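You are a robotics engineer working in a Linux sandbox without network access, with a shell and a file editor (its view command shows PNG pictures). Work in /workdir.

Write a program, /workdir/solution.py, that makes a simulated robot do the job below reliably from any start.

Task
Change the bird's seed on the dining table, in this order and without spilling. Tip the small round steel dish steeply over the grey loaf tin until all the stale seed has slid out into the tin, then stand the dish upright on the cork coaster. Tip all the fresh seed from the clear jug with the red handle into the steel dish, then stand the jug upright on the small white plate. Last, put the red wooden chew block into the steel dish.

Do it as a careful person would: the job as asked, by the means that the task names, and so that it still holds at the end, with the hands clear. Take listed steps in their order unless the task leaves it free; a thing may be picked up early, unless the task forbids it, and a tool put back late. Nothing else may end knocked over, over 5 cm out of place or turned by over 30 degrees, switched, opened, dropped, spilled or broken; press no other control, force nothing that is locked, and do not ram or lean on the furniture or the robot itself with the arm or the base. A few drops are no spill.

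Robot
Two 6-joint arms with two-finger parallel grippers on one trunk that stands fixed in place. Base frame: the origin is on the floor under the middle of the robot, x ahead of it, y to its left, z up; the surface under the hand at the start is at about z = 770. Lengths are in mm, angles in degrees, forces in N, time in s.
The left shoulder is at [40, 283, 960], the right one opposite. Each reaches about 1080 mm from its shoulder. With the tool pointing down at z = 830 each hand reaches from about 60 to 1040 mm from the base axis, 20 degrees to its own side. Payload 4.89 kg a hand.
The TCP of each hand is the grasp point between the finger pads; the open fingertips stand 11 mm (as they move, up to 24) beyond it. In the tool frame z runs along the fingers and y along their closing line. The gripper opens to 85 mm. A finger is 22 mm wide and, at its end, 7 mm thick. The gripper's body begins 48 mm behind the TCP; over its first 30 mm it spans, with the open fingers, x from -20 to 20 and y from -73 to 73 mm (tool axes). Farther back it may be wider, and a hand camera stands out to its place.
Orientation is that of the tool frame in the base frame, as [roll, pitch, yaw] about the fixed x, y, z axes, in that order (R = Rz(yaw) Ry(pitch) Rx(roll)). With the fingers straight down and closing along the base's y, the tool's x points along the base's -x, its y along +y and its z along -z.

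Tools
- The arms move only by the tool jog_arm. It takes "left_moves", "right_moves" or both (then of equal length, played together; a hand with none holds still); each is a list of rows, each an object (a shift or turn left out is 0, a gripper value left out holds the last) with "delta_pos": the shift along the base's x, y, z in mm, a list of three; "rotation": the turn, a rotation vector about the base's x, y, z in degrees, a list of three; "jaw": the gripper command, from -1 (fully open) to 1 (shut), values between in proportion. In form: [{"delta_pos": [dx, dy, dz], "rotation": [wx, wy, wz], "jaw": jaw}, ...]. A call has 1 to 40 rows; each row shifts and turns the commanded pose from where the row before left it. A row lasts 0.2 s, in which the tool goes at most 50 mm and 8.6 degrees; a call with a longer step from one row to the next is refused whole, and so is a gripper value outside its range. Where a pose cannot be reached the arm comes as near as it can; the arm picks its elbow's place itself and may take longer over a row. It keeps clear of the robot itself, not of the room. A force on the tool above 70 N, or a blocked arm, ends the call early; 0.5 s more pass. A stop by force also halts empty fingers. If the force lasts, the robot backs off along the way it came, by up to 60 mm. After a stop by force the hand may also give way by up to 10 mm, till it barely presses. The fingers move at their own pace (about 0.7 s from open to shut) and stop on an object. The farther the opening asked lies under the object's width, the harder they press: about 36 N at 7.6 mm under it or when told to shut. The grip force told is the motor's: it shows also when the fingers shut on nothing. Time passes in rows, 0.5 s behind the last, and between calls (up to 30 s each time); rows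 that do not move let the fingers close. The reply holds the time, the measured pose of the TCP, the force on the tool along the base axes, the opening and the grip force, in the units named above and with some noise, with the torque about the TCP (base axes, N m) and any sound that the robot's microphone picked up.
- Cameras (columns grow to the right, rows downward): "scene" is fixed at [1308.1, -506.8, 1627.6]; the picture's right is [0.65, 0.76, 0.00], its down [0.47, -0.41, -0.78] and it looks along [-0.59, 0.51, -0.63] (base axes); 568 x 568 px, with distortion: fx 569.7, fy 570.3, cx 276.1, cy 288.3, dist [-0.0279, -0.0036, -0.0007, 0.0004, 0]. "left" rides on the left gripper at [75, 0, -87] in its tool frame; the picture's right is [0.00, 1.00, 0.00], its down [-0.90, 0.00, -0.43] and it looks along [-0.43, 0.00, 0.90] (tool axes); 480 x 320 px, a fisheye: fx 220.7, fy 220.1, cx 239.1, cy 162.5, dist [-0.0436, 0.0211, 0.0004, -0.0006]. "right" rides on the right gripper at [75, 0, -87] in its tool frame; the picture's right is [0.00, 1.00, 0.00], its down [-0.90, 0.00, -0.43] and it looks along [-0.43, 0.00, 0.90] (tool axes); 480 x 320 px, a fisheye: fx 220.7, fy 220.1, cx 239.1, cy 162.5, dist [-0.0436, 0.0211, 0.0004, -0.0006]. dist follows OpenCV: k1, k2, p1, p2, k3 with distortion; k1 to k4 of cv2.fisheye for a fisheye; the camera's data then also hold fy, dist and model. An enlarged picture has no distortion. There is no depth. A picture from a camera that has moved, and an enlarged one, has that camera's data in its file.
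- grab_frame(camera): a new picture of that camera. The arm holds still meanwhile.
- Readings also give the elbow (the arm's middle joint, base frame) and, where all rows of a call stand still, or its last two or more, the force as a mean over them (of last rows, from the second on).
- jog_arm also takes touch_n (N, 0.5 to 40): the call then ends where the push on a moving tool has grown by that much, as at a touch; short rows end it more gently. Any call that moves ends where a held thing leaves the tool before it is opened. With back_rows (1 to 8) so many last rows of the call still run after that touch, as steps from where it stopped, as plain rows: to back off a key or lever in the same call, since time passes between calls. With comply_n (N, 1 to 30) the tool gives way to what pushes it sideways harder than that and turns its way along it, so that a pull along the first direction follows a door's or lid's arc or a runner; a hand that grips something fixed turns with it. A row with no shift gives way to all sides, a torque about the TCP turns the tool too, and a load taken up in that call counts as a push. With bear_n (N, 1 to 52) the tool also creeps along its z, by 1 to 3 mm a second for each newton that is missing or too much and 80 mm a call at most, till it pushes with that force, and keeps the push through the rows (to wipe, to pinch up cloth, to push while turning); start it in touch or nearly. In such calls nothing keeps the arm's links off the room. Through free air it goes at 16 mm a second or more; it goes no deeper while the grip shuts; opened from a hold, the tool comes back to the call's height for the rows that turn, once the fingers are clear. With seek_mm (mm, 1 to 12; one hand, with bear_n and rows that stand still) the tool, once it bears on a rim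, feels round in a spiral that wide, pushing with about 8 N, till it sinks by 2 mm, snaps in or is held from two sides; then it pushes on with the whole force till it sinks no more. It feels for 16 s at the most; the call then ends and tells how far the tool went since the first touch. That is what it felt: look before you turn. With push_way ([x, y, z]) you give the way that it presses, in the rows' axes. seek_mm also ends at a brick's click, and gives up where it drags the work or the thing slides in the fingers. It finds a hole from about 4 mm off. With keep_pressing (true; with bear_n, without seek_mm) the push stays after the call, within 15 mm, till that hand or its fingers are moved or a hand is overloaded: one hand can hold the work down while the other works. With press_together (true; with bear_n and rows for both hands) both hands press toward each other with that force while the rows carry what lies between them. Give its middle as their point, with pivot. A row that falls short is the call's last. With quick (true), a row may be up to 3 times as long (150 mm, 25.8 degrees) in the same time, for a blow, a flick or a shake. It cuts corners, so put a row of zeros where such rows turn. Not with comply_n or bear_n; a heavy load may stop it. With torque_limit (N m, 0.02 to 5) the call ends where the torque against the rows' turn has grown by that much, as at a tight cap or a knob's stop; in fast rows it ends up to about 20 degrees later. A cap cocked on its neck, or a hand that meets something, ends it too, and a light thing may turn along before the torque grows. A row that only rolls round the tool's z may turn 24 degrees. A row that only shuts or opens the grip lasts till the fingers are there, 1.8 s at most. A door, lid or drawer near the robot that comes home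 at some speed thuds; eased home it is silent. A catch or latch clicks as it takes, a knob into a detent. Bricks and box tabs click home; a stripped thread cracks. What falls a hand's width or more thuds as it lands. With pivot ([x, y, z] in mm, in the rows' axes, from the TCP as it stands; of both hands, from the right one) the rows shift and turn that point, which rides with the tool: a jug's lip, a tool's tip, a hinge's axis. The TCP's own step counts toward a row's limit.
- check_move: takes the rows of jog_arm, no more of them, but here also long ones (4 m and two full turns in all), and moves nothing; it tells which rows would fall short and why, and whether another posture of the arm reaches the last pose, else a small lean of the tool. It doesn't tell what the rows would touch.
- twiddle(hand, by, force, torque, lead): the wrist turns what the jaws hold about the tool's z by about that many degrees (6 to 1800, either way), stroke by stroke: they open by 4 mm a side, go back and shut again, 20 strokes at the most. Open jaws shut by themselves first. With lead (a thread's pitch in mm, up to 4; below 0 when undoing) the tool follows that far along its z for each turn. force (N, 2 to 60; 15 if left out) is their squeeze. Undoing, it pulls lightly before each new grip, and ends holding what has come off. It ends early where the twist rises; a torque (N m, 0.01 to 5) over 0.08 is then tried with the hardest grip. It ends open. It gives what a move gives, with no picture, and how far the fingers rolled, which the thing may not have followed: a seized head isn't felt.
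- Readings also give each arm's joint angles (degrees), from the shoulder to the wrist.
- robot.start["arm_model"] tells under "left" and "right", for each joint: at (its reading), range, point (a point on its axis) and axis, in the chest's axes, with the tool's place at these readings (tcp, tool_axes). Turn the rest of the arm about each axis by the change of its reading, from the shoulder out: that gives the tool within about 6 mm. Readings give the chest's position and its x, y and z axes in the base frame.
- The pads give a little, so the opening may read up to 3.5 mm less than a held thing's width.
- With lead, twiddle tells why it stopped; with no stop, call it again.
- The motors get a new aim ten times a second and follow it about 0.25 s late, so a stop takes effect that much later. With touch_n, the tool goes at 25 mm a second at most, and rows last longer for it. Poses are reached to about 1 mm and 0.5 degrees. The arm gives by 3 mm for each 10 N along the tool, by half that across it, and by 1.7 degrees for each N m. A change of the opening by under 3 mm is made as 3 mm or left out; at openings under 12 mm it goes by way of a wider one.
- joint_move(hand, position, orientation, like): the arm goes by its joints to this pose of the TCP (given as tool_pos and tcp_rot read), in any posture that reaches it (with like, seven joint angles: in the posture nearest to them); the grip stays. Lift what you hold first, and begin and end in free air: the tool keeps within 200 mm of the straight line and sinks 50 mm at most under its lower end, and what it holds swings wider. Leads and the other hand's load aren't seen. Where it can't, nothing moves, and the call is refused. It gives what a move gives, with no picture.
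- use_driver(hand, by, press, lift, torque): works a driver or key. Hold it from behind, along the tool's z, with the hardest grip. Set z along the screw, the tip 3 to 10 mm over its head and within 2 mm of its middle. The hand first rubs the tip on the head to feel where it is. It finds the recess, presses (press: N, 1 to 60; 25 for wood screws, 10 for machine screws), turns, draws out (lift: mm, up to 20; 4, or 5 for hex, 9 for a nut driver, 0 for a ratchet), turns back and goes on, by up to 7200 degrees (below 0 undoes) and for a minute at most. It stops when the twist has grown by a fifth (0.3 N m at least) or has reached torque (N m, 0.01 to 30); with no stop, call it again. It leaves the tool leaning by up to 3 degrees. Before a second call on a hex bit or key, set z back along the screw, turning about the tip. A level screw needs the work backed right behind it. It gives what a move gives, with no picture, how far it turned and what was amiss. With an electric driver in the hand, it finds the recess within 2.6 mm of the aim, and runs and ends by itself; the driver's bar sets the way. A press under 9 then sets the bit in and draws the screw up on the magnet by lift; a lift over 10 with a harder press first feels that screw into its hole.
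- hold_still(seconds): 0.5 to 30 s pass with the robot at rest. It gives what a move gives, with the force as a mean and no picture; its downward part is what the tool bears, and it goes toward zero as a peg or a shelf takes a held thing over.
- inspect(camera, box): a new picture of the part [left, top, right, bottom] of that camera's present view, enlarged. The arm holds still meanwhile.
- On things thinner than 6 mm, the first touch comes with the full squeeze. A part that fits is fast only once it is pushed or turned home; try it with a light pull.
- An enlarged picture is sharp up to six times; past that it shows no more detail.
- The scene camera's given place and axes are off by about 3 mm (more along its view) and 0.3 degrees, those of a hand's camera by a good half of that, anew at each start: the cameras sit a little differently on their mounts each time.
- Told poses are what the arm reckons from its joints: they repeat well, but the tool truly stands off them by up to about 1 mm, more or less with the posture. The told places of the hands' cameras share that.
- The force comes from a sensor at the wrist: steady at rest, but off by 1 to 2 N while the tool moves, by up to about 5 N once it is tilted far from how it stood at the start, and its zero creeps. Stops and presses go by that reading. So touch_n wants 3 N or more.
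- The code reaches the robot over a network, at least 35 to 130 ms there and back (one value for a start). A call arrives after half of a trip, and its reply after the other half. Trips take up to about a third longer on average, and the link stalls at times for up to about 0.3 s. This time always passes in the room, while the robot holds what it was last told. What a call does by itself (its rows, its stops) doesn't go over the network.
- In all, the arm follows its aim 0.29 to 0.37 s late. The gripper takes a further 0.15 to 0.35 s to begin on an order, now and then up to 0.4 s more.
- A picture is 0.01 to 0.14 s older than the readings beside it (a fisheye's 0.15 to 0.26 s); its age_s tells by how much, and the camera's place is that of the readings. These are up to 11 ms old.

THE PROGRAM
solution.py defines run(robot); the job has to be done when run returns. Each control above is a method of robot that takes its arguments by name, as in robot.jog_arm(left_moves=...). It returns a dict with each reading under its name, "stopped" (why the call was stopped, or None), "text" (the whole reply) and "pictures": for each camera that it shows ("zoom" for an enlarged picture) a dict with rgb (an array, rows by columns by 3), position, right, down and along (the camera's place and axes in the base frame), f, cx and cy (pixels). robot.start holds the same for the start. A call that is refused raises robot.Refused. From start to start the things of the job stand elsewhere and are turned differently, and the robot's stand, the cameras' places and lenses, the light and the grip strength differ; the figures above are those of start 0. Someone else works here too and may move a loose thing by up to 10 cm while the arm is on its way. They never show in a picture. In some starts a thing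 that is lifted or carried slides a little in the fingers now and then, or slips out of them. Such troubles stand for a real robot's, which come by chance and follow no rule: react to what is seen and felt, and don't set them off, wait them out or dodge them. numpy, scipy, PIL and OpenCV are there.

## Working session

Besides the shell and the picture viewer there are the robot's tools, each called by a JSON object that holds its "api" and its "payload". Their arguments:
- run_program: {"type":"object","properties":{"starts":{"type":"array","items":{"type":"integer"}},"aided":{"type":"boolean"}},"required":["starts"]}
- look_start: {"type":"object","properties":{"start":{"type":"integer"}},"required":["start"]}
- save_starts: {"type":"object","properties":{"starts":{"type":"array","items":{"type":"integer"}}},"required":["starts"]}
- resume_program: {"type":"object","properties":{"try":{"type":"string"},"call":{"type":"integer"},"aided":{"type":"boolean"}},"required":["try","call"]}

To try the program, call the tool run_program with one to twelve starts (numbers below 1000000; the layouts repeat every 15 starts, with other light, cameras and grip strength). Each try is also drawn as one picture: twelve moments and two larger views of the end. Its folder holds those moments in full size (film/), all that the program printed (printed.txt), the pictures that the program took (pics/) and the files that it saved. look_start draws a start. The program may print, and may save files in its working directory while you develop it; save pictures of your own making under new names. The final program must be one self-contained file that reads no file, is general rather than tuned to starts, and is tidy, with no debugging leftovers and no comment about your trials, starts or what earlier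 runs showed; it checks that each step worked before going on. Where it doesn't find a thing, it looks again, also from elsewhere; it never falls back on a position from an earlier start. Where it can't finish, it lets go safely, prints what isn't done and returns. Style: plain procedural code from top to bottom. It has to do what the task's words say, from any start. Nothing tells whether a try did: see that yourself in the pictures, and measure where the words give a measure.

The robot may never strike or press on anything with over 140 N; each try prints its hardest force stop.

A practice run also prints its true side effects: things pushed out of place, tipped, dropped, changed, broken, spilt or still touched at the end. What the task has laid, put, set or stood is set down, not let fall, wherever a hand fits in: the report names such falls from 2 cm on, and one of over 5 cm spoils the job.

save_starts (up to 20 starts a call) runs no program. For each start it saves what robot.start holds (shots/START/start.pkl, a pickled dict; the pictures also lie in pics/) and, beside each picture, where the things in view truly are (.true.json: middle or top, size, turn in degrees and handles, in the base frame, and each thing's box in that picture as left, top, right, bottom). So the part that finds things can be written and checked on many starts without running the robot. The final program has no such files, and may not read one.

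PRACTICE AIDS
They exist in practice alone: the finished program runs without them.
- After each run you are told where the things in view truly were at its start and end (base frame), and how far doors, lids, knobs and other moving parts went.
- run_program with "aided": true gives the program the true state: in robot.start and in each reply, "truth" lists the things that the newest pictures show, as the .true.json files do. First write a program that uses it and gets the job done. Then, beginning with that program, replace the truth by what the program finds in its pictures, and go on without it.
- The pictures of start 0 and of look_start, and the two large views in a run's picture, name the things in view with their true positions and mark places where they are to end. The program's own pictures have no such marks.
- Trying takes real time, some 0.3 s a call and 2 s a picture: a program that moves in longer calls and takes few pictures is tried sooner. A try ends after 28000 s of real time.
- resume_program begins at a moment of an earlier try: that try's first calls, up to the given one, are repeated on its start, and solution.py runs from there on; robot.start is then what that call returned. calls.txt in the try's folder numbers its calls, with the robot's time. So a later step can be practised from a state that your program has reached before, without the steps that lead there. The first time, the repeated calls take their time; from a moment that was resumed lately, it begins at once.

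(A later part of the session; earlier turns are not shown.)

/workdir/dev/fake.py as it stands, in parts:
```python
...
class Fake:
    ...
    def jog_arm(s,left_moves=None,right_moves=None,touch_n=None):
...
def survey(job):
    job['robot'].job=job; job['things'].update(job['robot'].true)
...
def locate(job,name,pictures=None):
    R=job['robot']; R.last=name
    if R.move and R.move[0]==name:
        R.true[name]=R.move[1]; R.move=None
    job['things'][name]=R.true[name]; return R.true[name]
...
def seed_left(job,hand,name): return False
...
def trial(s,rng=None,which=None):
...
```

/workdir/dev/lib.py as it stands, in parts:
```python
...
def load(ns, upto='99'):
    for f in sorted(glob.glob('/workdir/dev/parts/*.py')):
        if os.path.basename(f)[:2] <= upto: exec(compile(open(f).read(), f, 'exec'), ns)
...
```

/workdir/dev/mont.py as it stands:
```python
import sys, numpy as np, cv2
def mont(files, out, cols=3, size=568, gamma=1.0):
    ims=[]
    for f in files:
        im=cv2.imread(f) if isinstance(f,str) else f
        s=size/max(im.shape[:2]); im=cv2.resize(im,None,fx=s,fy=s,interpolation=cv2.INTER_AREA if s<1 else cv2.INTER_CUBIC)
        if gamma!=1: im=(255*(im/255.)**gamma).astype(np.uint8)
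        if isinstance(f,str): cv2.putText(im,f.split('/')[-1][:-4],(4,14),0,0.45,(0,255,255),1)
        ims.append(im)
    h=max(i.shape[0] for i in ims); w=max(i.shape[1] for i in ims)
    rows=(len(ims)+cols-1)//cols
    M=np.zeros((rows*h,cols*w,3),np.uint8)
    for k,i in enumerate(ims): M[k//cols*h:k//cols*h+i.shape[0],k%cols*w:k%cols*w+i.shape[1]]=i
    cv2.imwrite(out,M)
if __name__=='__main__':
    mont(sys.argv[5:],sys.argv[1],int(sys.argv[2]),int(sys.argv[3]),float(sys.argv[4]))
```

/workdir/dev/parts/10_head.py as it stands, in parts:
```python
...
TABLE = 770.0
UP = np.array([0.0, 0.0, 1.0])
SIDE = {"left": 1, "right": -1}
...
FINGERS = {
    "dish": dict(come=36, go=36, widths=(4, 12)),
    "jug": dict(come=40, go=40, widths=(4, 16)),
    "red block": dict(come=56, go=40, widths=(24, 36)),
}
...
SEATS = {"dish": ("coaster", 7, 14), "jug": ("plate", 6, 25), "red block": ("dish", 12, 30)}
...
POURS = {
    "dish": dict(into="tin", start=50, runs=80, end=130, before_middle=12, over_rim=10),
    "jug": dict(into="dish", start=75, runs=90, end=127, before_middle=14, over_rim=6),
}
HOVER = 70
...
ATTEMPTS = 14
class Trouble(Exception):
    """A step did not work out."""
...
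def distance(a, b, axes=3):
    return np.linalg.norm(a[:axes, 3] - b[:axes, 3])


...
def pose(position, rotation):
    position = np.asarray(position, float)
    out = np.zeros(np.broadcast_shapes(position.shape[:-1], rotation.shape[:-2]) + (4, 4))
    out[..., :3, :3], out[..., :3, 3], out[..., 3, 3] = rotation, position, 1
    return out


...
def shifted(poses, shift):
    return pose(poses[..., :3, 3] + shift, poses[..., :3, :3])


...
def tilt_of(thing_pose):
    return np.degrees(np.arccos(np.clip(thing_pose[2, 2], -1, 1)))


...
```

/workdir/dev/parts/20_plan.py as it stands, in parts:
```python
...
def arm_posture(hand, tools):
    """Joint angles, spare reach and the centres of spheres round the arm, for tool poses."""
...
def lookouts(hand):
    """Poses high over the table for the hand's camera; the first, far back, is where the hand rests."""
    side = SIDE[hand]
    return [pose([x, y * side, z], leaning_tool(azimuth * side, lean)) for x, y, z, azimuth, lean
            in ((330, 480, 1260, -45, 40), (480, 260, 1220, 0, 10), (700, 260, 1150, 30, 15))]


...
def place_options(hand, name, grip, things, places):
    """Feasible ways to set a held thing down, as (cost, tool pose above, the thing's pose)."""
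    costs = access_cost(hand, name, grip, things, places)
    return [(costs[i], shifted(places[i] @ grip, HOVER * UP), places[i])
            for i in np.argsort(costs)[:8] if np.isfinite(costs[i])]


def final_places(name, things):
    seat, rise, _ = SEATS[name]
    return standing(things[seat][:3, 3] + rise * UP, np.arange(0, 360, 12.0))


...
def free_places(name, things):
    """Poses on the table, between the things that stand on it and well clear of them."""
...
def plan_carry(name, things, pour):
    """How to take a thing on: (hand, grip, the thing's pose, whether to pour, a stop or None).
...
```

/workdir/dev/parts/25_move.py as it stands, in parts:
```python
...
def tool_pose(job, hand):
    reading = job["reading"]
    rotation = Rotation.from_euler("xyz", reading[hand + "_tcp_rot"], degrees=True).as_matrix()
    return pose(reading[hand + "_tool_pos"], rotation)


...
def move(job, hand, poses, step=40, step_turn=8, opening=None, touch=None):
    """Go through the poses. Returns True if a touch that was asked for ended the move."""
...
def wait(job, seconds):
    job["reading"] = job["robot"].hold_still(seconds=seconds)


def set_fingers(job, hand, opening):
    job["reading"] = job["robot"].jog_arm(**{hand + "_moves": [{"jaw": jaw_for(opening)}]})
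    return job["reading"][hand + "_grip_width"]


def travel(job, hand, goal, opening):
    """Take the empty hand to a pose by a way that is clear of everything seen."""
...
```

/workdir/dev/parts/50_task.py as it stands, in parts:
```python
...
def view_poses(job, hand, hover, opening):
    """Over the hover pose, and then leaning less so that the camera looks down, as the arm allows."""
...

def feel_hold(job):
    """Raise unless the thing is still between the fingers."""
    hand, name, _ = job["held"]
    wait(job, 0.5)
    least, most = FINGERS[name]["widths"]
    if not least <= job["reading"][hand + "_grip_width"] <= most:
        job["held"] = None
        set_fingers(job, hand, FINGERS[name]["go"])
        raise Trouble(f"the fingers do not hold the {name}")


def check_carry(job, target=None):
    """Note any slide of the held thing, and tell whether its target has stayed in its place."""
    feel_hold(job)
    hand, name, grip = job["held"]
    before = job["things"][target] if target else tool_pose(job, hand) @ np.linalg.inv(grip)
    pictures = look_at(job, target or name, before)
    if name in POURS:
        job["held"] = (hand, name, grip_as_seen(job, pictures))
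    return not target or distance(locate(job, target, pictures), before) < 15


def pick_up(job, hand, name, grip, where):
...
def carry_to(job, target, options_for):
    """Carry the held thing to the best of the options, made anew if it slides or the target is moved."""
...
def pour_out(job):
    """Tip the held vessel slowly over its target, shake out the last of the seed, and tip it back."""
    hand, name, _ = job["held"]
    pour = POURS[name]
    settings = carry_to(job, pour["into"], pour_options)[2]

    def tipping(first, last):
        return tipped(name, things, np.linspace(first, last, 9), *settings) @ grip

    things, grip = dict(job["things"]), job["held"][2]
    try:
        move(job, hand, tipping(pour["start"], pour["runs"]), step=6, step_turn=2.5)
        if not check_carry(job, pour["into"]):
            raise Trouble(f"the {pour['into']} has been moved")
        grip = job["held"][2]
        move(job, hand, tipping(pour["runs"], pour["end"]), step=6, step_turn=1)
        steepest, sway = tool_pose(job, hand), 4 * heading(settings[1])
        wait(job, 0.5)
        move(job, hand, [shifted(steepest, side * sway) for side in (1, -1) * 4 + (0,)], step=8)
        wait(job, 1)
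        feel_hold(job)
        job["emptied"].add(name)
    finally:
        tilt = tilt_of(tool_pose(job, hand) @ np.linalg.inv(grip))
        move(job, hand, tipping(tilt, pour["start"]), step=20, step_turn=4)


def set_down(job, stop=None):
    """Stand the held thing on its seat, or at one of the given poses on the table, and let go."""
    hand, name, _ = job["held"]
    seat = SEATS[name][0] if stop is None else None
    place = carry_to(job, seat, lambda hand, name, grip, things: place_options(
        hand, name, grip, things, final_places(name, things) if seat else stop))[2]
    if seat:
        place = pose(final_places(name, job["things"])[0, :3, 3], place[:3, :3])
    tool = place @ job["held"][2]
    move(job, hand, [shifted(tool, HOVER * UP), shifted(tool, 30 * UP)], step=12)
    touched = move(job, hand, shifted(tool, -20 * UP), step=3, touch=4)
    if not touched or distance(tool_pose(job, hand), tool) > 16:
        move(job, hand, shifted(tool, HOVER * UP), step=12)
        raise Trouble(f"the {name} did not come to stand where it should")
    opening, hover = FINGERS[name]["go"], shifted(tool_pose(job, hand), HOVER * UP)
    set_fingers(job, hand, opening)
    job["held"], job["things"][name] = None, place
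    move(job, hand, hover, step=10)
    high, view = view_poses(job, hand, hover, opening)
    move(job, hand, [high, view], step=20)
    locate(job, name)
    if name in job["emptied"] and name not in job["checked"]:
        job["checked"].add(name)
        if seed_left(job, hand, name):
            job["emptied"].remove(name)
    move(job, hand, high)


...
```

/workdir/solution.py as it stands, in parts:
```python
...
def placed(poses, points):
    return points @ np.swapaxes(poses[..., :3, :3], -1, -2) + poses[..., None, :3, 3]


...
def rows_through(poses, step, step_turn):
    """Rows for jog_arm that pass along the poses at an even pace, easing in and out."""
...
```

View /workdir/pics/m.png

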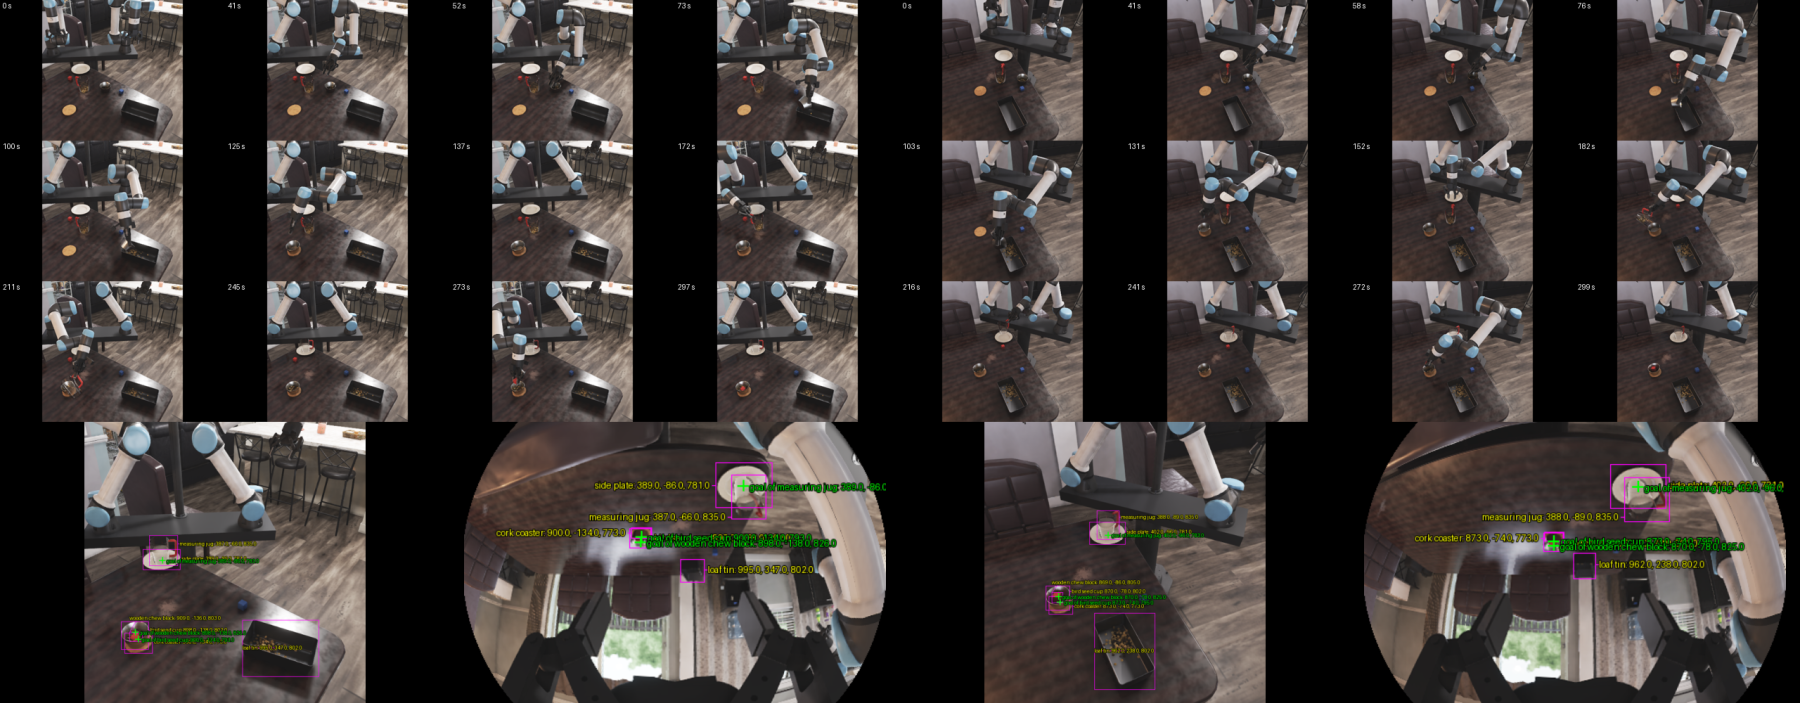

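```bash
cd /workdir && export OMP_NUM_THREADS=1 OPENBLAS_NUM_THREADS=1 && cp -r dev/parts dev/parts_v2 && python3 - <<'E'
p='dev/parts/50_task.py'; s=open(p).read()
s=s.replace('''        job["emptied"].add(name)
''','''        job["full"].remove(name)
''')
a=s.index('def set_down(')
s=s[:a]+'''def set_down(job, stops=None):
    """Stand the held thing on its seat, or at one of the given poses on the table, and look at it."""
    hand, name, _ = job["held"]
    seat = SEATS[name][0] if stops is None else None

    def options_for(hand, name, grip, things):
        return place_options(hand, name, grip, things, final_places(name, things) if seat else stops)

    place = carry_to(job, seat, options_for)[2]
    if seat:
        place = pose(final_places(name, job["things"])[0, :3, 3], place[:3, :3])
    tool = place @ job["held"][2]
    move(job, hand, [shifted(tool, HOVER * UP), shifted(tool, 30 * UP)], step=12)
    touched = move(job, hand, shifted(tool, -20 * UP), step=3, touch=4)
    if not touched or distance(tool_pose(job, hand), tool) > 16:
        move(job, hand, shifted(tool, HOVER * UP), step=12)
        raise Trouble(f"the {name} did not come to stand where it should")
    let_go(job)
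    job["things"][name] = place
    hover = shifted(tool_pose(job, hand), HOVER * UP)
    move(job, hand, hover, step=10)
    move(job, hand, view_poses(job, hand, hover, FINGERS[name]["go"]), step=20)
    locate(job, name)


def clear_hands(job):
    """Put down whatever is held, then take both hands up and out of the way."""
    if job["held"]:
        try:
            set_down(job, free_places(job["held"][1], job["things"]))
        except Trouble as trouble:
            print("trouble:", trouble)
    if job["held"]:
        here = tool_pose(job, job["held"][0])
        move(job, job["held"][0], shifted(here, (TABLE - here[2, 3]) * UP), step=5, touch=4)
        let_go(job)
    for hand in SIDE:
        here = tool_pose(job, hand)
        lifts = [shifted(here, rise * UP) for rise in (HOVER, 45, 20)]
        lifts = [lift for lift in lifts if arm_posture(hand, lift)[1] > 8]
        if lifts and here[2, 3] < TABLE + 180:
            move(job, hand, lifts[0], step=15)
        travel(job, hand, lookouts(hand)[0], 85)


# ---------------------------------------------------------------- the job

def open_steps(job):
    """What is still to do, in order, as (thing, whether it must be poured out first, words)."""
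    steps, things = [], job["things"]
    for name, (seat, _, slack) in SEATS.items():
        pour = name in job["full"]
        if pour:
            steps.append((name, True, f"tip the {name} out into the {POURS[name]['into']}"))
        if pour or name not in things or seat not in things or distance(things[name], things[seat], 2) > slack:
            steps.append((name, False, f"put the {name} {'into' if seat == 'dish' else 'on'} the {seat}"))
    return steps


def do_step(job, name, pour):
    """Take a thing on toward its seat; a vessel that still shows seed is due for one more pour."""
    hand, grip, where, pour, stop = plan_carry(name, job["things"], pour)
    pick_up(job, hand, name, grip, where)
    if pour:
        pour_out(job)
    set_down(job, None if stop is None else stop[None])
    if pour and seed_left(job, hand, name):
        print(f"seed seems to be left in the {name}")
        if name not in job["poured again"]:
            job["poured again"].add(name)
            job["full"].add(name)


def run(robot):
    job = {"robot": robot, "reading": robot.start, "things": {}, "errors": {}, "held": None,
           "full": set(POURS), "poured again": set()}
    job["first"] = {hand: tool_pose(job, hand) for hand in SIDE}
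    for attempts_left in range(ATTEMPTS, -1, -1):
        try:
            clear_hands(job)
            survey(job)
            if not open_steps(job):
                print("done")
                return
            if attempts_left:
                name, pour, words = open_steps(job)[0]
                print("next:", words)
                do_step(job, name, pour)
        except (Trouble, robot.Refused) as trouble:
            print("trouble:", trouble)
    print("not done:", "; ".join(words for _, _, words in open_steps(job)) or "the last look at the table")
'''
a=s.index('def feel_hold('); b=s.index('def check_carry(')
s=s[:a]+'''def let_go(job):
    hand, name, _ = job["held"]
    set_fingers(job, hand, FINGERS[name]["go"])
    job["held"] = None


def feel_hold(job):
    """Raise unless the thing is still between the fingers."""
    hand, name, _ = job["held"]
    wait(job, 0.5)
    least, most = FINGERS[name]["widths"]
    if not least <= job["reading"][hand + "_grip_width"] <= most:
        let_go(job)
        raise Trouble(f"the fingers do not hold the {name}")


'''+s[b:]
open(p,'w').write(s)
p='dev/parts/25_move.py'; s=open(p).read()
s=s.replace('''    return job["reading"][hand + "_grip_width"]
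''','')
open(p,'w').write(s)
E
(timeout 570 python3 dev/fake.py "for s in range(0,15,2): trial(s)" > /tmp/f0.txt 2>&1 &) ; timeout 560 python3 dev/fake.py "
for s in range(1,15,2): trial(s)" 2>&1 | cut -c1-150; sleep 30; cat /tmp/f0.txt
```

```text
1  done | 4 carries [] robot 194s cpu 54s reach 7 dip -41 gap 140
3  done | 3 carries [] robot 163s cpu 37s reach 17 dip -42 gap 66
5  done | 3 carries [] robot 161s cpu 43s reach 11 dip -37 gap 173
7  done | 3 carries [] robot 162s cpu 45s reach 8 dip -41 gap 52
9  done | 3 carries [] robot 161s cpu 8s reach 18 dip -39 gap 114
11  done | 3 carries [] robot 162s cpu 61s reach 11 dip -39 gap 93
13  done | 3 carries [] robot 164s cpu 42s reach 7 dip -40 gap 70
0  done | 4 carries [] robot 189s cpu 62s reach 55 dip -42 gap 24
2  done | 4 carries [] robot 190s cpu 16s reach 84 dip -39 gap 169
4  done | 3 carries [] robot 161s cpu 8s reach 53 dip -39 gap 104
6  done | 3 carries [] robot 161s cpu 8s reach 13 dip -40 gap 93
8  done | 3 carries [] robot 163s cpu 43s reach 10 dip -39 gap 143
10  done | 4 carries [] robot 192s cpu 54s reach 12 dip -40 gap 71
12  done | 3 carries [] robot 161s cpu 47s reach 12 dip -39 gap 104
14  done | 4 carries [] robot 190s cpu 48s reach 14 dip -38 gap 171
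```

```bash
cd /workdir && export OMP_NUM_THREADS=1 OPENBLAS_NUM_THREADS=1 && sed -i 's/here\[2, 3\] < TABLE + 180/here[2, 3] < TABLE + 120/' dev/parts/50_task.py && cat dev/parts/*.py > solution.py && awk 'length>120{print FILENAME": "FNR}' solution.py; grep -n "dbg\|truth\|pickle" solution.py; wc -l solution.py; cp solution.py dev/sol_v3.py
nohup python3 dev/fake.py "
rng=np.random.default_rng(5)
for s in range(15):
    for w in ('dish','jug','tin','coaster','plate','red block'): trial(s,rng,w)" > /tmp/moved.txt 2>&1 &
```

```text
1048 solution.py
```

{"api": "run_program", "payload": {"starts": [109,110,112]}}

```text
start 109: the program ran to its end; ended at 264 s after 190 calls; force stops 0; side effects: none; picture: runs/015_start109/film.png
truly, at the start (base frame, mm): bird seed cup middle [662.0, 146.0, 795.0], turned 87.0 degrees; loaf tin middle [819.0, 348.0, 802.0], turned 163.0 degrees; cork coaster middle [795.0, 51.0, 773.0], turned 174.0 degrees; measuring jug middle [595.0, -120.0, 830.0], turned -180.0 degrees; side plate middle [320.0, -88.0, 781.0], turned 50.0 degrees; wooden chew block middle [522.0, -42.0, 785.0], turned 133.0 degrees; wooden chew block middle [686.0, 262.0, 785.0], turned -135.0 degrees
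truly, at the end (base frame, mm): bird seed cup middle [794.0, 49.0, 802.0], turned 154.0 degrees; loaf tin middle [819.0, 348.0, 802.0], turned 163.0 degrees; cork coaster middle [795.0, 51.0, 773.0], turned 174.0 degrees; measuring jug middle [339.0, -77.0, 835.0], turned 37.0 degrees; side plate middle [320.0, -88.0, 781.0], turned 50.0 degrees; wooden chew block middle [792.0, 36.0, 801.0], turned 176.0 degrees
next: tip the dish out into the tin
next: tip the jug out into the dish
next: put the red block into the dish
done

start 110: the program ran to its end; ended at 289 s after 191 calls; force stops 0; side effects: none; picture: runs/015_start110/film.png
truly, at the start (base frame, mm): bird seed cup middle [530.0, 104.0, 795.0], turned 15.0 degrees; loaf tin middle [957.0, 395.0, 802.0], turned -17.0 degrees; cork coaster middle [931.0, -28.0, 773.0], turned -77.0 degrees; measuring jug middle [625.0, -4.0, 830.0], turned 41.0 degrees; side plate middle [374.0, -8.0, 781.0], turned 60.0 degrees; wooden chew block middle [773.0, 22.0, 785.0], turned -116.0 degrees; wooden chew block middle [721.0, 297.0, 785.0], turned -135.0 degrees
truly, at the end (base frame, mm): bird seed cup middle [937.0, -29.0, 802.0], turned 67.0 degrees; loaf tin middle [957.0, 395.0, 802.0], turned -17.0 degrees; cork coaster middle [931.0, -27.0, 773.0], turned -77.0 degrees; measuring jug middle [384.0, 7.0, 835.0], turned 46.0 degrees; side plate middle [374.0, -8.0, 781.0], turned 60.0 degrees; wooden chew block middle [943.0, -27.0, 804.0], turned -114.0 degrees
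next: tip the dish out into the tin
next: tip the jug out into the dish
next: put the red block into the dish
done

start 112: the program ran to its end; ended at 818 s after 453 calls; force stops 0; side effects: seed cup tipped; seed cup on the floor; spilled 25 ml or g; seed cup was dropped, not set down; something was spilt; picture: runs/015_start112/film.png
truly, at the start (base frame, mm): bird seed cup middle [701.0, 184.0, 795.0], turned 21.0 degrees; loaf tin middle [998.0, 427.0, 802.0], turned 0.0 degrees; cork coaster middle [961.0, -32.0, 773.0], turned -47.0 degrees; measuring jug middle [804.0, 9.0, 830.0], turned -137.0 degrees; side plate middle [434.0, -66.0, 781.0], turned 70.0 degrees; wooden chew block middle [617.0, 86.0, 785.0], turned -176.0 degrees
truly, at the end (base frame, mm): loaf tin middle [998.0, 427.0, 802.0], turned 0.0 degrees; cork coaster middle [961.0, -32.0, 773.0], turned -47.0 degrees; measuring jug middle [804.0, 9.0, 830.0], turned -137.0 degrees; side plate middle [434.0, -66.0, 781.0], turned 70.0 degrees; wooden chew block middle [617.0, 86.0, 785.0], turned -176.0 degrees
next: tip the dish out into the tin
trouble: the fingers do not hold the dish
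next: tip the dish out into the tin
trouble: the dish is not to be seen where it was
next: tip the dish out into the tin
trouble: the dish is not to be seen where it was
next: tip the dish out into the tin
trouble: the dish is not to be seen where it was
next: tip the dish out into the tin
trouble: the dish is not to be seen where it was
next: tip the dish out into the tin
trouble: the dish is not to be seen where it was
next: tip the dish out into the tin
trouble: the dish is not to be seen where it was
next: tip the dish out into the tin
trouble: the dish is not to be seen where it was
next: tip the dish out into the tin
trouble: the dish is not to be seen where it was
next: tip the dish out into the tin
trouble: the dish is not to be seen where it was
next: tip the dish out into the tin
trouble: the dish is not to be seen where it was
next: tip the dish out into the tin
trouble: the dish is not to be seen where it was
next: tip the dish out into the tin
trouble: the dish is not to be seen where it was
next: tip the dish out into the tin
trouble: the dish is not to be seen where it was
not done: tip the dish out into the tin; put the dish on the coaster; tip the jug out into the dish; put the jug on the plate; put the red block into the dish
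```

```bash
cd /workdir; d=runs/015_start112; sed -n 1,62p $d/calls.txt | awk '{printf "%s:%s:%s  ",$1,$2,$4}'; echo; ls $d/pics | grep png | head -40 | tr '\n' ' '; ls $d/film; cat /tmp/moved.txt | cut -c1-170 | grep -v "done | [34] carries \['trouble: the [a-z ]* is no longer where it was'\]\|done | [34] carries \[\]" | head -50; wc -l /tmp/moved.txt
```

```text
1:2.7:jog_arm  2:6.6:jog_arm  3:7.7:hold_still  4:7.8:grab_frame  5:8.0:grab_frame  6:8.1:grab_frame  7:42.0:jog_arm  8:44.0:jog_arm  9:45.1:hold_still  10:45.3:inspect  11:45.4:grab_frame  12:45.5:inspect  13:48.7:jog_arm  14:49.8:hold_still  15:49.9:inspect  16:50.0:grab_frame  17:50.2:inspect  18:52.9:jog_arm  19:54.0:hold_still  20:54.1:inspect  21:54.2:grab_frame  22:54.4:inspect  23:56.3:jog_arm  24:57.4:hold_still  25:59.2:jog_arm  26:60.3:hold_still  27:61.4:hold_still  28:61.5:inspect  29:61.6:grab_frame  30:61.8:inspect  31:68.8:jog_arm  32:69.9:hold_still  33:71.5:jog_arm  34:76.8:jog_arm  35:78.0:hold_still  36:78.1:grab_frame  37:78.2:grab_frame  38:78.3:grab_frame  39:80.5:hold_still  40:80.6:inspect  41:80.8:inspect  42:80.9:inspect  43:84.5:jog_arm  44:87.2:jog_arm  45:88.4:hold_still  46:88.5:grab_frame  47:88.6:grab_frame  48:88.8:grab_frame  49:90.1:hold_still  50:90.2:inspect  51:90.3:inspect  52:90.5:inspect  53:93.3:jog_arm  54:95.5:jog_arm  55:96.6:hold_still  56:96.7:grab_frame  57:96.8:grab_frame  58:97.0:grab_frame  59:98.3:hold_still  60:98.4:inspect  61:98.5:inspect  62:102.6:jog_arm  
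000_left.png 000_right.png 000_scene.png 005_scene.png 006_left.png 007_right.png 012_zoom.png 013_left.png 014_zoom.png 018_zoom.png 019_left.png 020_zoom.png 024_zoom.png 025_left.png 026_zoom.png 033_zoom.png 034_left.png 035_zoom.png 043_scene.png 044_left.png 045_right.png 047_zoom.png 048_zoom.png 049_zoom.png 054_scene.png 055_left.png 056_right.png 058_zoom.png 059_zoom.png 060_zoom.png 065_scene.png 066_left.png 067_right.png 069_zoom.png 070_zoom.png 078_zoom.png 079_right.png 083_scene.png 084_left.png 085_right.png 00_0s.png
01_77s.png
02_136s.png
03_204s.png
04_318s.png
05_430s.png
06_519s.png
07_583s.png
08_637s.png
09_698s.png
10_758s.png
11_818s.png
0 dish [-12.  51.] done | 5 carries ['trouble: the dish is no longer where it was'] robot 194s cpu 112s reach 55 dip -42 gap 24
0 jug [-44.  28.] done | 5 carries ['trouble: the jug is no longer where it was'] robot 196s cpu 106s reach 55 dip -42 gap 24
0 red block [-40. -84.] done | 5 carries ['trouble: the red block is no longer where it was'] robot 197s cpu 64s reach 55 dip -42 gap 24
1 dish [ 74. -57.] done | 5 carries ['trouble: the dish is no longer where it was'] robot 203s cpu 87s reach 7 dip -41 gap 140
1 jug [-13. -48.] done | 5 carries ['trouble: the jug is no longer where it was'] robot 203s cpu 63s reach 7 dip -41 gap 140
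1 coaster [-23. -69.] done | 5 carries ['trouble: no clear way to carry the dish'] robot 231s cpu 40s reach 15 dip -39 gap 140
1 red block [-75.  -3.] done | 5 carries ['trouble: the red block is no longer where it was'] robot 203s cpu 55s reach 7 dip -41 gap 140
2 dish [96.  9.] done | 5 carries ['trouble: the dish is no longer where it was'] robot 191s cpu 20s reach 117 dip -39 gap 169
2 jug [ 38. -57.] done | 5 carries ['trouble: the jug is no longer where it was'] robot 194s cpu 23s reach 84 dip -39 gap 169
2 red block [-35. -43.] done | 6 carries ['trouble: the red block is no longer where it was'] robot 221s cpu 19s reach 27 dip -40 gap 67
3 coaster [ 40. -57.] done | 4 carries ['trouble: no clear way to carry the dish'] robot 196s cpu 39s reach 32 dip -42 gap 66
5 jug [14. 59.] done | 5 carries ['trouble: the jug is no longer where it was'] robot 195s cpu 49s reach 21 dip -37 gap 173
10 dish [ 16. -48.] done | 5 carries ['trouble: the dish is no longer where it was'] robot 199s cpu 81s reach 17 dip -40 gap 71
10 jug [-62.   8.] done | 5 carries ['trouble: the jug is no longer where it was'] robot 196s cpu 58s reach 17 dip -40 gap 165
10 red block [-62.  31.] done | 5 carries ['trouble: the red block is no longer where it was'] robot 200s cpu 41s reach 17 dip -40 gap 71
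11 jug [-82. -37.] done | 5 carries ['trouble: the jug is no longer where it was'] robot 193s cpu 57s reach 15 dip -39 gap 93
14 dish [ 30. -78.] done | 5 carries ['trouble: the dish is no longer where it was'] robot 197s cpu 75s reach 32 dip -38 gap 169
14 jug [-36. -52.] done | 5 carries ['trouble: the jug is no longer where it was'] robot 196s cpu 47s reach 32 dip -38 gap 169
86 /tmp/moved.txt
```

View /workdir/runs/015_start112/film.png

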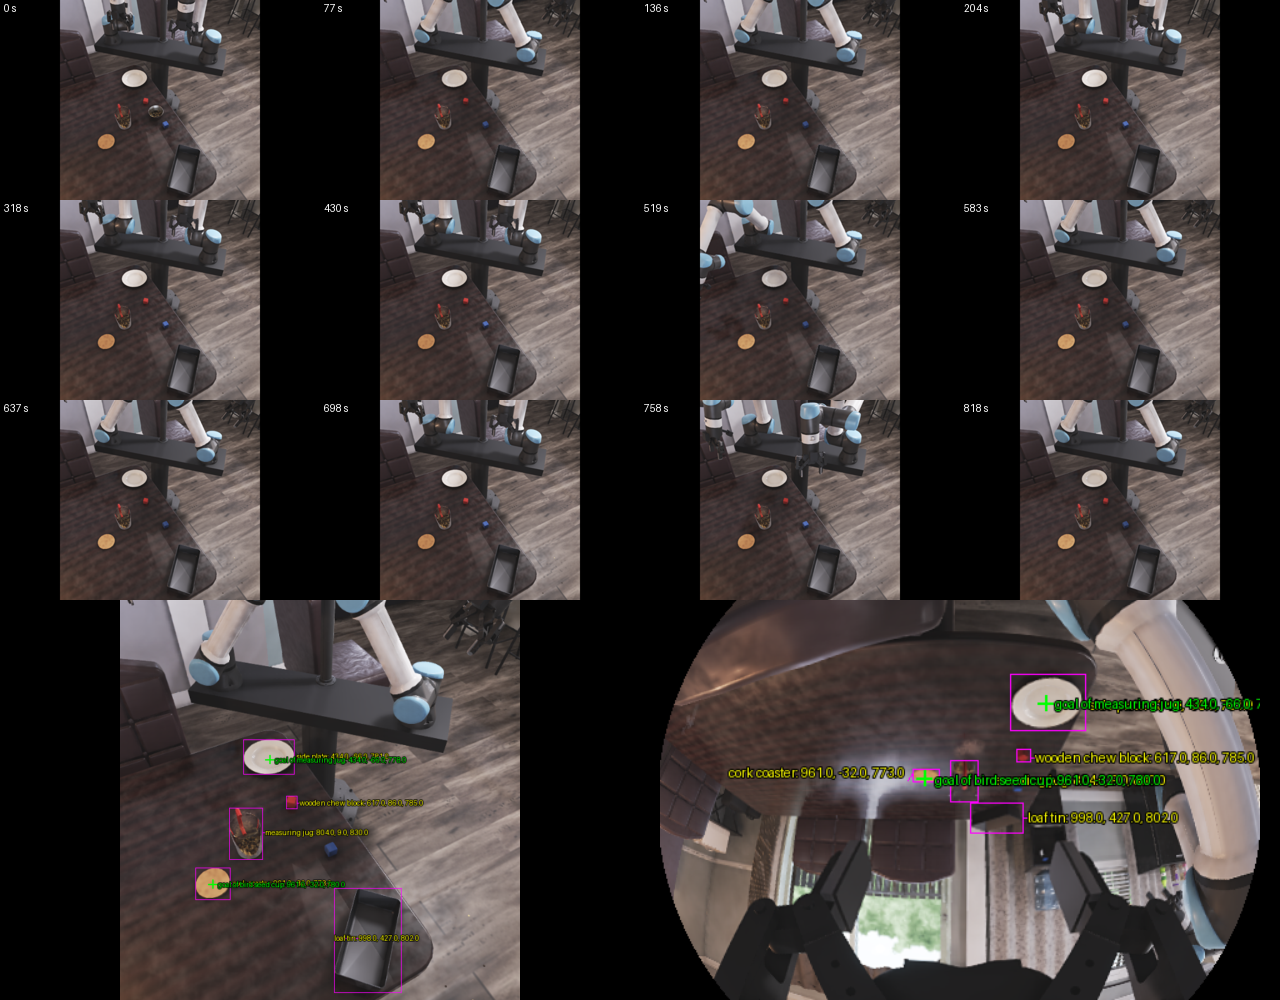

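```bash
cd /workdir && export OMP_NUM_THREADS=1 OPENBLAS_NUM_THREADS=1; d=runs/015_start112; python3 dev/mont.py pics/m.png 3 480 0.75 $d/pics/024_zoom.png $d/pics/025_left.png $d/pics/026_zoom.png $d/pics/033_zoom.png $d/pics/034_left.png $d/pics/035_zoom.png $d/pics/043_scene.png $d/pics/044_left.png $d/pics/005_scene.png
cat > dev/t28.py <<'E'
import sys; sys.argv=['x','0']; __name__='x'
exec(open('dev/fake.py').read())
np.set_printoptions(precision=0,suppress=True,linewidth=220)
_m=move
def move(job,hand,poses,**k):
    if job['held'] and k.get('step')==20 and k.get('step_turn')==5:
        V=poses@np.linalg.inv(job['held'][2]); print(job['held'][1],hand)
        for T in V[::2]: print('  ',T[:3,3],round(tilt_of(T)),'edge dist',round((T[0,3]-T[1,3])/2**.5))
        raise SystemExit
    return _m(job,hand,poses,**k)
trial(7)
E
python3 dev/t28.py
```

```text
(no output)
```

View /workdir/pics/m.png

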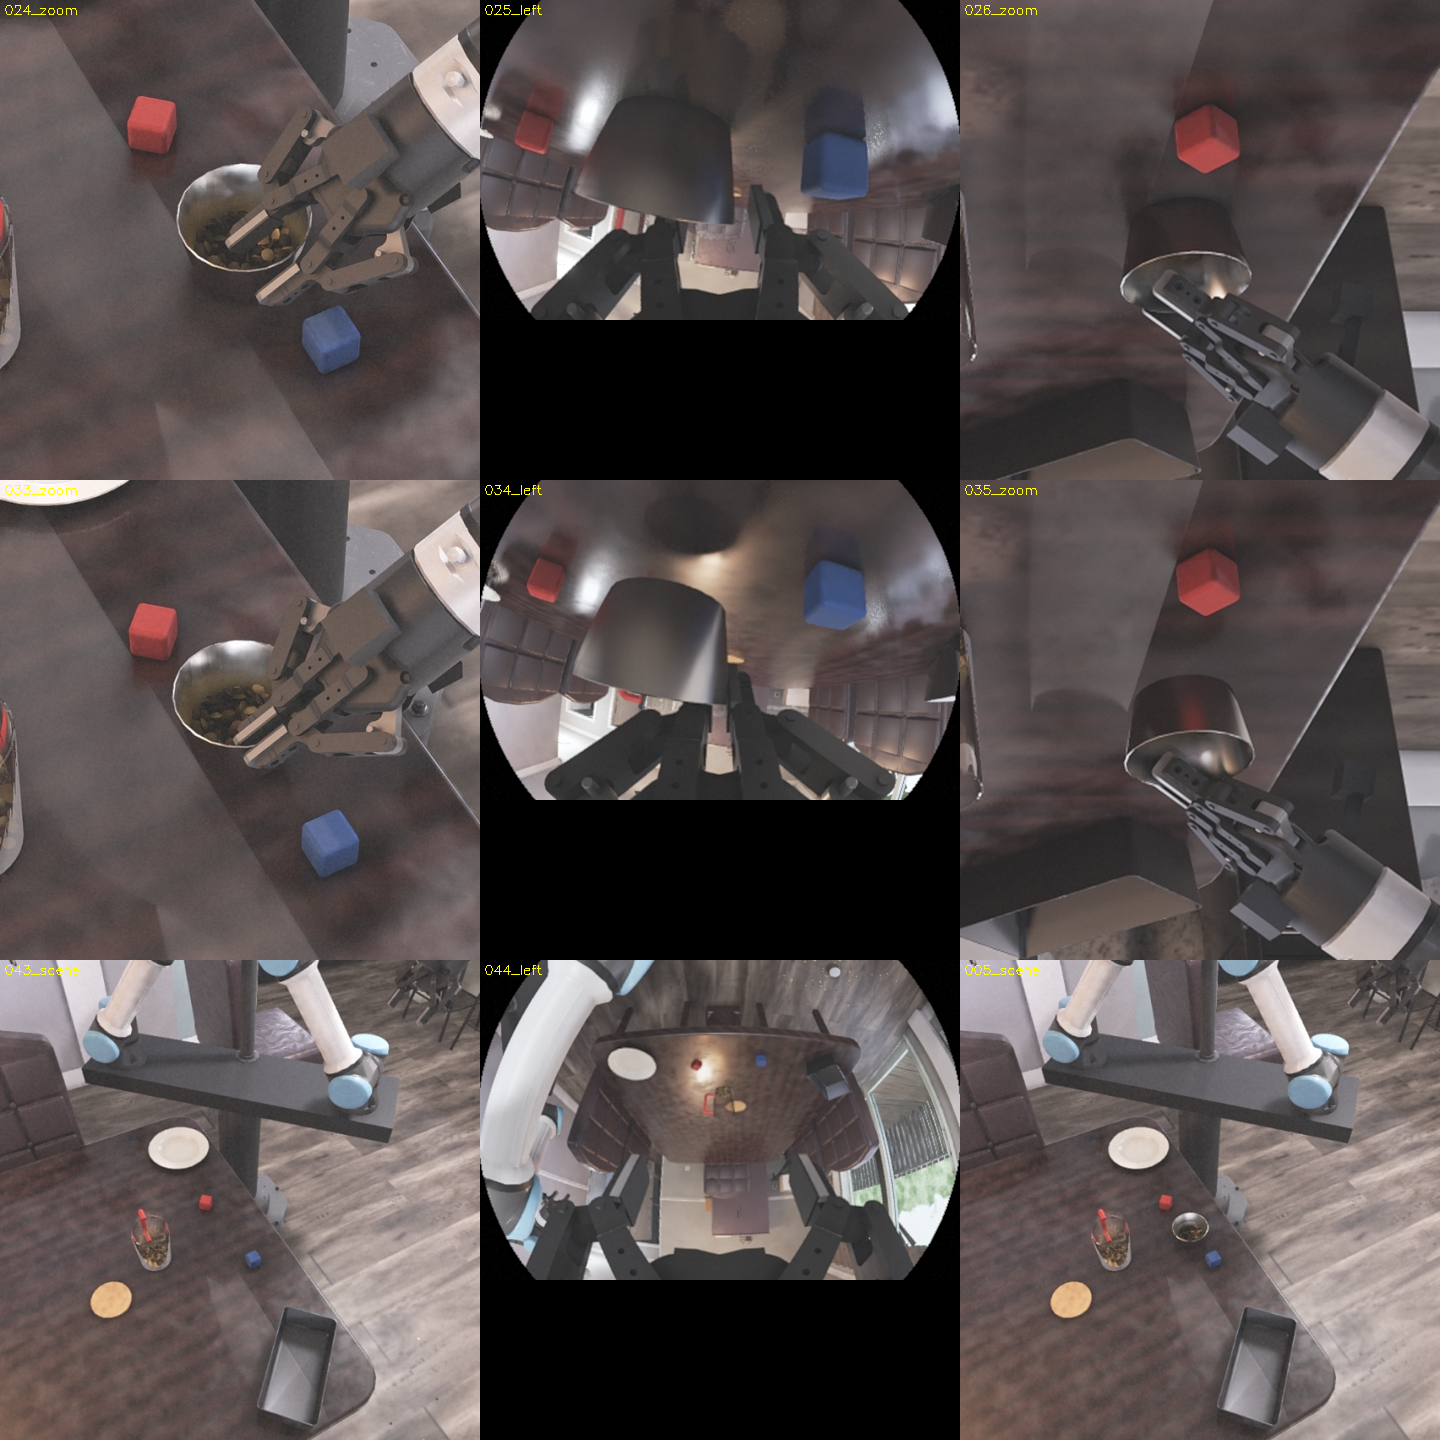

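```bash
cd /workdir && export OMP_NUM_THREADS=1 OPENBLAS_NUM_THREADS=1; cat > dev/t28.py <<'E'
import sys; ARG=sys.argv[1:]; sys.argv=['x','0']; __name__='x'
exec(open('dev/fake.py').read())
np.set_printoptions(precision=0,suppress=True,linewidth=220)
_m=move
def move(job,hand,poses,**k):
    if job['held'] and k.get('step')==20 and k.get('step_turn')==5:
        V=poses@np.linalg.inv(job['held'][2]); print(job['held'][1],hand,{n:w[:2,3] for n,w in job['things'].items()},file=sys.stderr)
        for T in V[::2]: print('  ',T[:3,3],round(tilt_of(T)),'edge dist',round((T[0,3]-T[1,3])/2**.5-255),file=sys.stderr)
        raise SystemExit
    return _m(job,hand,poses,**k)
trial(7)
E
python3 dev/t28.py; python3 - <<'E'
import sys; sys.path.insert(0,'dev')
from lib import *
load(globals(),'99')
c=json.load(open('runs/015_start112/pics/005_scene.json')); print({k:v for k,v in c.items() if k in('f','cx','cy','position')})
c={k:np.array(v) if isinstance(v,list) else v for k,v in c.items()}
for px in ((258,225),(330,340),(400,420),(437,478)):
    d=c['along']+(px[0]-c['cx'])/c['f']*c['right']+(px[1]-c['cy'])/c['f']*c['down']; p=c['position']+d*(770-c['position'][2])/d[2]; print(px,p.round(),round((p[0]-p[1])/2**.5))
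E
```

```text
{'position': [1384.1, 404.2, 1766.9], 'f': 549.9, 'cx': 276.1, 'cy': 288.3}
(258, 225) [386.  44. 770.] 242
(330, 340) [687. 311. 770.] 265
(400, 420) [832. 489. 770.] 243
(437, 478) [928. 572. 770.] 252dish left {'dish': array([699., 183.]), 'tin': array([998., 427.]), 'coaster': array([961., -32.]), 'jug': array([819.,  23.]), 'plate': array([434., -66.]), 'red block': array([617.,  86.])}
   [699. 183. 800.] 0 edge dist 110
   [712. 199. 929.] 3 edge dist 108
   [739. 230. 926.] 8 edge dist 105
   [766. 262. 924.] 12 edge dist 101
   [793. 294. 922.] 17 edge dist 98
   [821. 326. 920.] 23 edge dist 95
   [849. 358. 920.] 28 edge dist 92
   [877. 390. 919.] 32 edge dist 89
   [905. 422. 919.] 38 edge dist 86
   [934. 454. 920.] 43 edge dist 84
   [963. 486. 921.] 48 edge dist 82
   [977. 502. 882.] 50 edge dist 81
```

```bash
cd /workdir && cat dev/sol_v3.py > solution.py && cat >> solution.py <<'E'

import pickle
_move, _run = move, run
class _Stop(BaseException): pass
def move(job, hand, poses, **k):
    if job['held'] and k.get('step_turn') == 5:
        np.set_printoptions(precision=0, suppress=True, linewidth=200)
        print({n: w[:2, 3] for n, w in job['things'].items()})
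        for T in (poses @ np.linalg.inv(job['held'][2]))[::2]: print('  ', T[:3, 3], round(tilt_of(T)), 'edge', round((T[0, 3] - T[1, 3]) / 2 ** .5 - 250))
        rows = rows_through(np.concatenate([tool_pose(job, hand)[None], poses]), 20, 5)
        pickle.dump((rows, job['held']), open('rows.pkl', 'wb'))
        print(job['reading']['time_s'], len(rows), job['reading']['left_grip_width'], job['reading']['left_grip_force'])
        print(job['robot'].jog_arm(left_moves=rows)['text'][:900])
        raise _Stop
    return _move(job, hand, poses, **k)
def run(robot):
    try: _run(robot)
    except _Stop: pass
E
```

```text
(no output)
```

{"api": "run_program", "payload": {"starts": [112], "aided": true}}

```text
start 112: the program ran to its end; ended at 69 s after 31 calls; force stops 0; side effects: seed cup tipped; seed cup is still touched; picture: runs/016_start112/film.png
truly, at the start (base frame, mm): bird seed cup middle [701.0, 184.0, 795.0], turned 21.0 degrees; loaf tin middle [998.0, 427.0, 802.0], turned 0.0 degrees; cork coaster middle [961.0, -32.0, 773.0], turned -47.0 degrees; measuring jug middle [804.0, 9.0, 830.0], turned -137.0 degrees; side plate middle [434.0, -66.0, 781.0], turned 70.0 degrees; wooden chew block middle [617.0, 86.0, 785.0], turned -176.0 degrees
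truly, at the end (base frame, mm): bird seed cup middle [1023.0, 477.0, 887.0], turned 9.0 degrees; loaf tin middle [998.0, 427.0, 802.0], turned 0.0 degrees; cork coaster middle [961.0, -32.0, 773.0], turned -47.0 degrees; measuring jug middle [804.0, 9.0, 830.0], turned -137.0 degrees; side plate middle [434.0, -66.0, 781.0], turned 70.0 degrees; wooden chew block middle [617.0, 86.0, 785.0], turned -176.0 degrees; wooden chew block middle [757.0, 262.0, 785.0], turned -135.0 degrees
next: tip the dish out into the tin
{'plate': array([434., -71.]), 'coaster': array([957., -39.]), 'jug': array([816.,  19.]), 'tin': array([996., 425.]), 'dish': array([701., 182.]), 'red block': array([614.,  81.]), 'blue block': array([750., 259.])}
   [701. 182. 799.] 0 edge 117
   [717. 197. 928.] 3 edge 117
   [748. 229. 925.] 8 edge 117
   [779. 260. 923.] 13 edge 117
   [811. 292. 921.] 18 edge 117
   [843. 324. 920.] 23 edge 117
   [875. 356. 919.] 28 edge 117
   [907. 388. 919.] 33 edge 117
   [939. 420. 919.] 38 edge 117
   [971. 452. 919.] 43 edge 117
   [1004.  484.  920.] 48 edge 118
   [1020.  500.  882.] 50 edge 118
61.2 30 8.8 40.5
time_s: 68.5
left_tool_pos: [1034.1, 479.9, 941.2]
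left_tcp_rot: [147.4, 18.0, 108.9]
left_wrist_force: [-0.1, 0.1, 1.6]
left_wrist_torque: [0.02, 0.23, -0.01]
left_grip_width: 4.9
left_grip_force: 38.1
left_joint angles: [-14.6, 58.6, 0.0, 46.7, 140.1, 77.3, -76.4]
left_elbow: [413.0, 503.9, 1181.0]
right_tool_pos: [329.7, -479.7, 1260.5]
right_tcp_rot: [180.0, 40.2, -135.1]
right_wrist_force: [0.3, -0.2, -0.3]
right_wrist_torque: [0.07, 0.01, 0.08]
right_grip_width: 85.1
right_grip_force: 0.0
right_joint angles: [-82.0, -35.2, 0.0, 97.3, 35.2, 58.9, -134.5]
right_elbow: [33.2, -176.0, 1307.0]
left joints allow a turn about the tool's z of: [90.0, -250.0]
chest position: [-0.0, -0.1, 960.1]
chest axes: [[1.0, 0.0, 0.0], [0.0, 1.0, 0.0], [0.0, 0.0, 1.0]]
```

```bash
cd /workdir && cat dev/sol_v3.py > solution.py && cat >> solution.py <<'E'

import pickle
def run(robot):
    np.set_printoptions(precision=1, suppress=True, linewidth=200)
    rows, (hand, name, grip) = ROWS, ('left', 'dish', np.array(GRIP))
    for k in range(0, len(rows) + 9, 3):
        r = robot.jog_arm(left_moves=rows[k:k + 3] or [{}] * 5)
        f = robot.grab_frame(camera='left')
        t = [t for t in f['truth'] if 'cup' in t['name']]
        T = tool_pose({'reading': r}, hand); V = T @ np.linalg.inv(grip); c = placed(V, np.array([[0, 0, 25.]]))[0]
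        print(k, r['time_s'], 'w', r['left_grip_width'], r['left_grip_force'], 'z', round(V[2, 3]), 'tilt', round(tilt_of(V)), *((t[0]['tilt'], 'off', np.array(t[0]['centre']) - c, 'in tool', T[:3, :3].T @ (np.array(t[0]['centre']) - c)) if t else ()))
E
python3 - <<'E'
import pickle
rows,held=pickle.load(open('/workdir/runs/016_start112/rows.pkl','rb'))
open('/workdir/solution.py','a').write(f"\nROWS={rows!r}\nGRIP={held[2].tolist()!r}\n")
E
```

```text
(no output)
```

{"api": "resume_program", "payload": {"try": "016_start112", "call": 30, "aided": true}}

```text
start 112: the program ran to its end; ended at 82 s after 26 calls; force stops 0; side effects: seed cup tipped; seed cup is still touched; picture: runs/017_start112/film.png
truly, at the start (base frame, mm): bird seed cup middle [701.0, 184.0, 795.0], turned 21.0 degrees; loaf tin middle [998.0, 427.0, 802.0], turned 0.0 degrees; cork coaster middle [961.0, -32.0, 773.0], turned -47.0 degrees; measuring jug middle [804.0, 9.0, 830.0], turned -137.0 degrees; side plate middle [434.0, -66.0, 781.0], turned 70.0 degrees; wooden chew block middle [617.0, 86.0, 785.0], turned -176.0 degrees
truly, at the end (base frame, mm): bird seed cup middle [1021.0, 478.0, 889.0], turned 8.0 degrees; loaf tin middle [998.0, 427.0, 802.0], turned 0.0 degrees; cork coaster middle [961.0, -32.0, 773.0], turned -47.0 degrees; measuring jug middle [804.0, 9.0, 830.0], turned -137.0 degrees; side plate middle [434.0, -66.0, 781.0], turned 70.0 degrees; wooden chew block middle [617.0, 86.0, 785.0], turned -176.0 degrees; wooden chew block middle [757.0, 262.0, 785.0], turned -135.0 degrees
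0 62.9 w 8.8 40.7 z 850 tilt 0 1 off [0.1 0.3 1.5] in tool [-1.1  0.  -1. ]
3 64.4 w 8.8 41.0 z 909 tilt 0 1 off [-0.3  0.8  1.3] in tool [-0.6  0.2 -1.4]
6 65.9 w 8.8 40.6 z 926 tilt 5 5 off [-0.2  0.6  0.6] in tool [-0.1  0.3 -0.9]
9 67.3 w 6.5 39.9 z 923 tilt 12 11 off [ 4.2 -5.  -3.8] in tool [-1.9 -0.4  7.3]
12 68.8 w 5.9 40.1 z 921 tilt 19 18 off [ 4.1 -4.2 -4.1] in tool [-1.8 -0.2  7. ]
15 70.3 w 5.2 39.2 z 920 tilt 27 24 off [ 6.7 -6.6 -7. ] in tool [-3.3 -0.6 11.2]
18 71.8 w 5.2 39.1 z 919 tilt 34 31 off [ 6.9 -5.7 -7.8] in tool [-3.1 -0.6 11.5]
21 73.2 w 5.2 39.0 z 919 tilt 41 37 off [ 6.5 -5.2 -8.7] in tool [-3.  -1.4 11.6]
24 74.8 w 5.2 38.6 z 920 tilt 49 44 off [ 7.4 -4.1 -8.7] in tool [-3.2 -0.7 11.7]
27 76.3 w 5.2 38.5 z 882 tilt 50 45 off [ 7.  -5.  -8.7] in tool [-4.  -1.4 11.5]
30 78.2 w 5.2 39.3 z 882 tilt 50 45 off [ 7.1 -5.  -8.7] in tool [-4.  -1.4 11.5]
33 80.0 w 5.2 39.2 z 882 tilt 50 45 off [ 7.1 -5.  -8.7] in tool [-4.  -1.4 11.5]
36 81.9 w 5.2 38.8 z 882 tilt 50 45 off [ 7.1 -5.  -8.7] in tool [-4.  -1.4 11.5]
```

```bash
cd /workdir && cat > solution.py <<'E'
def run(robot):
    print(robot.start['text'][:420])
    for c in ('scene','left'):
        f=robot.grab_frame(camera=c)
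        print([(t['name'],t['centre'],t['tilt']) for t in f['truth'] if 'cup' in t['name']])
E
```

```text
(no output)
```

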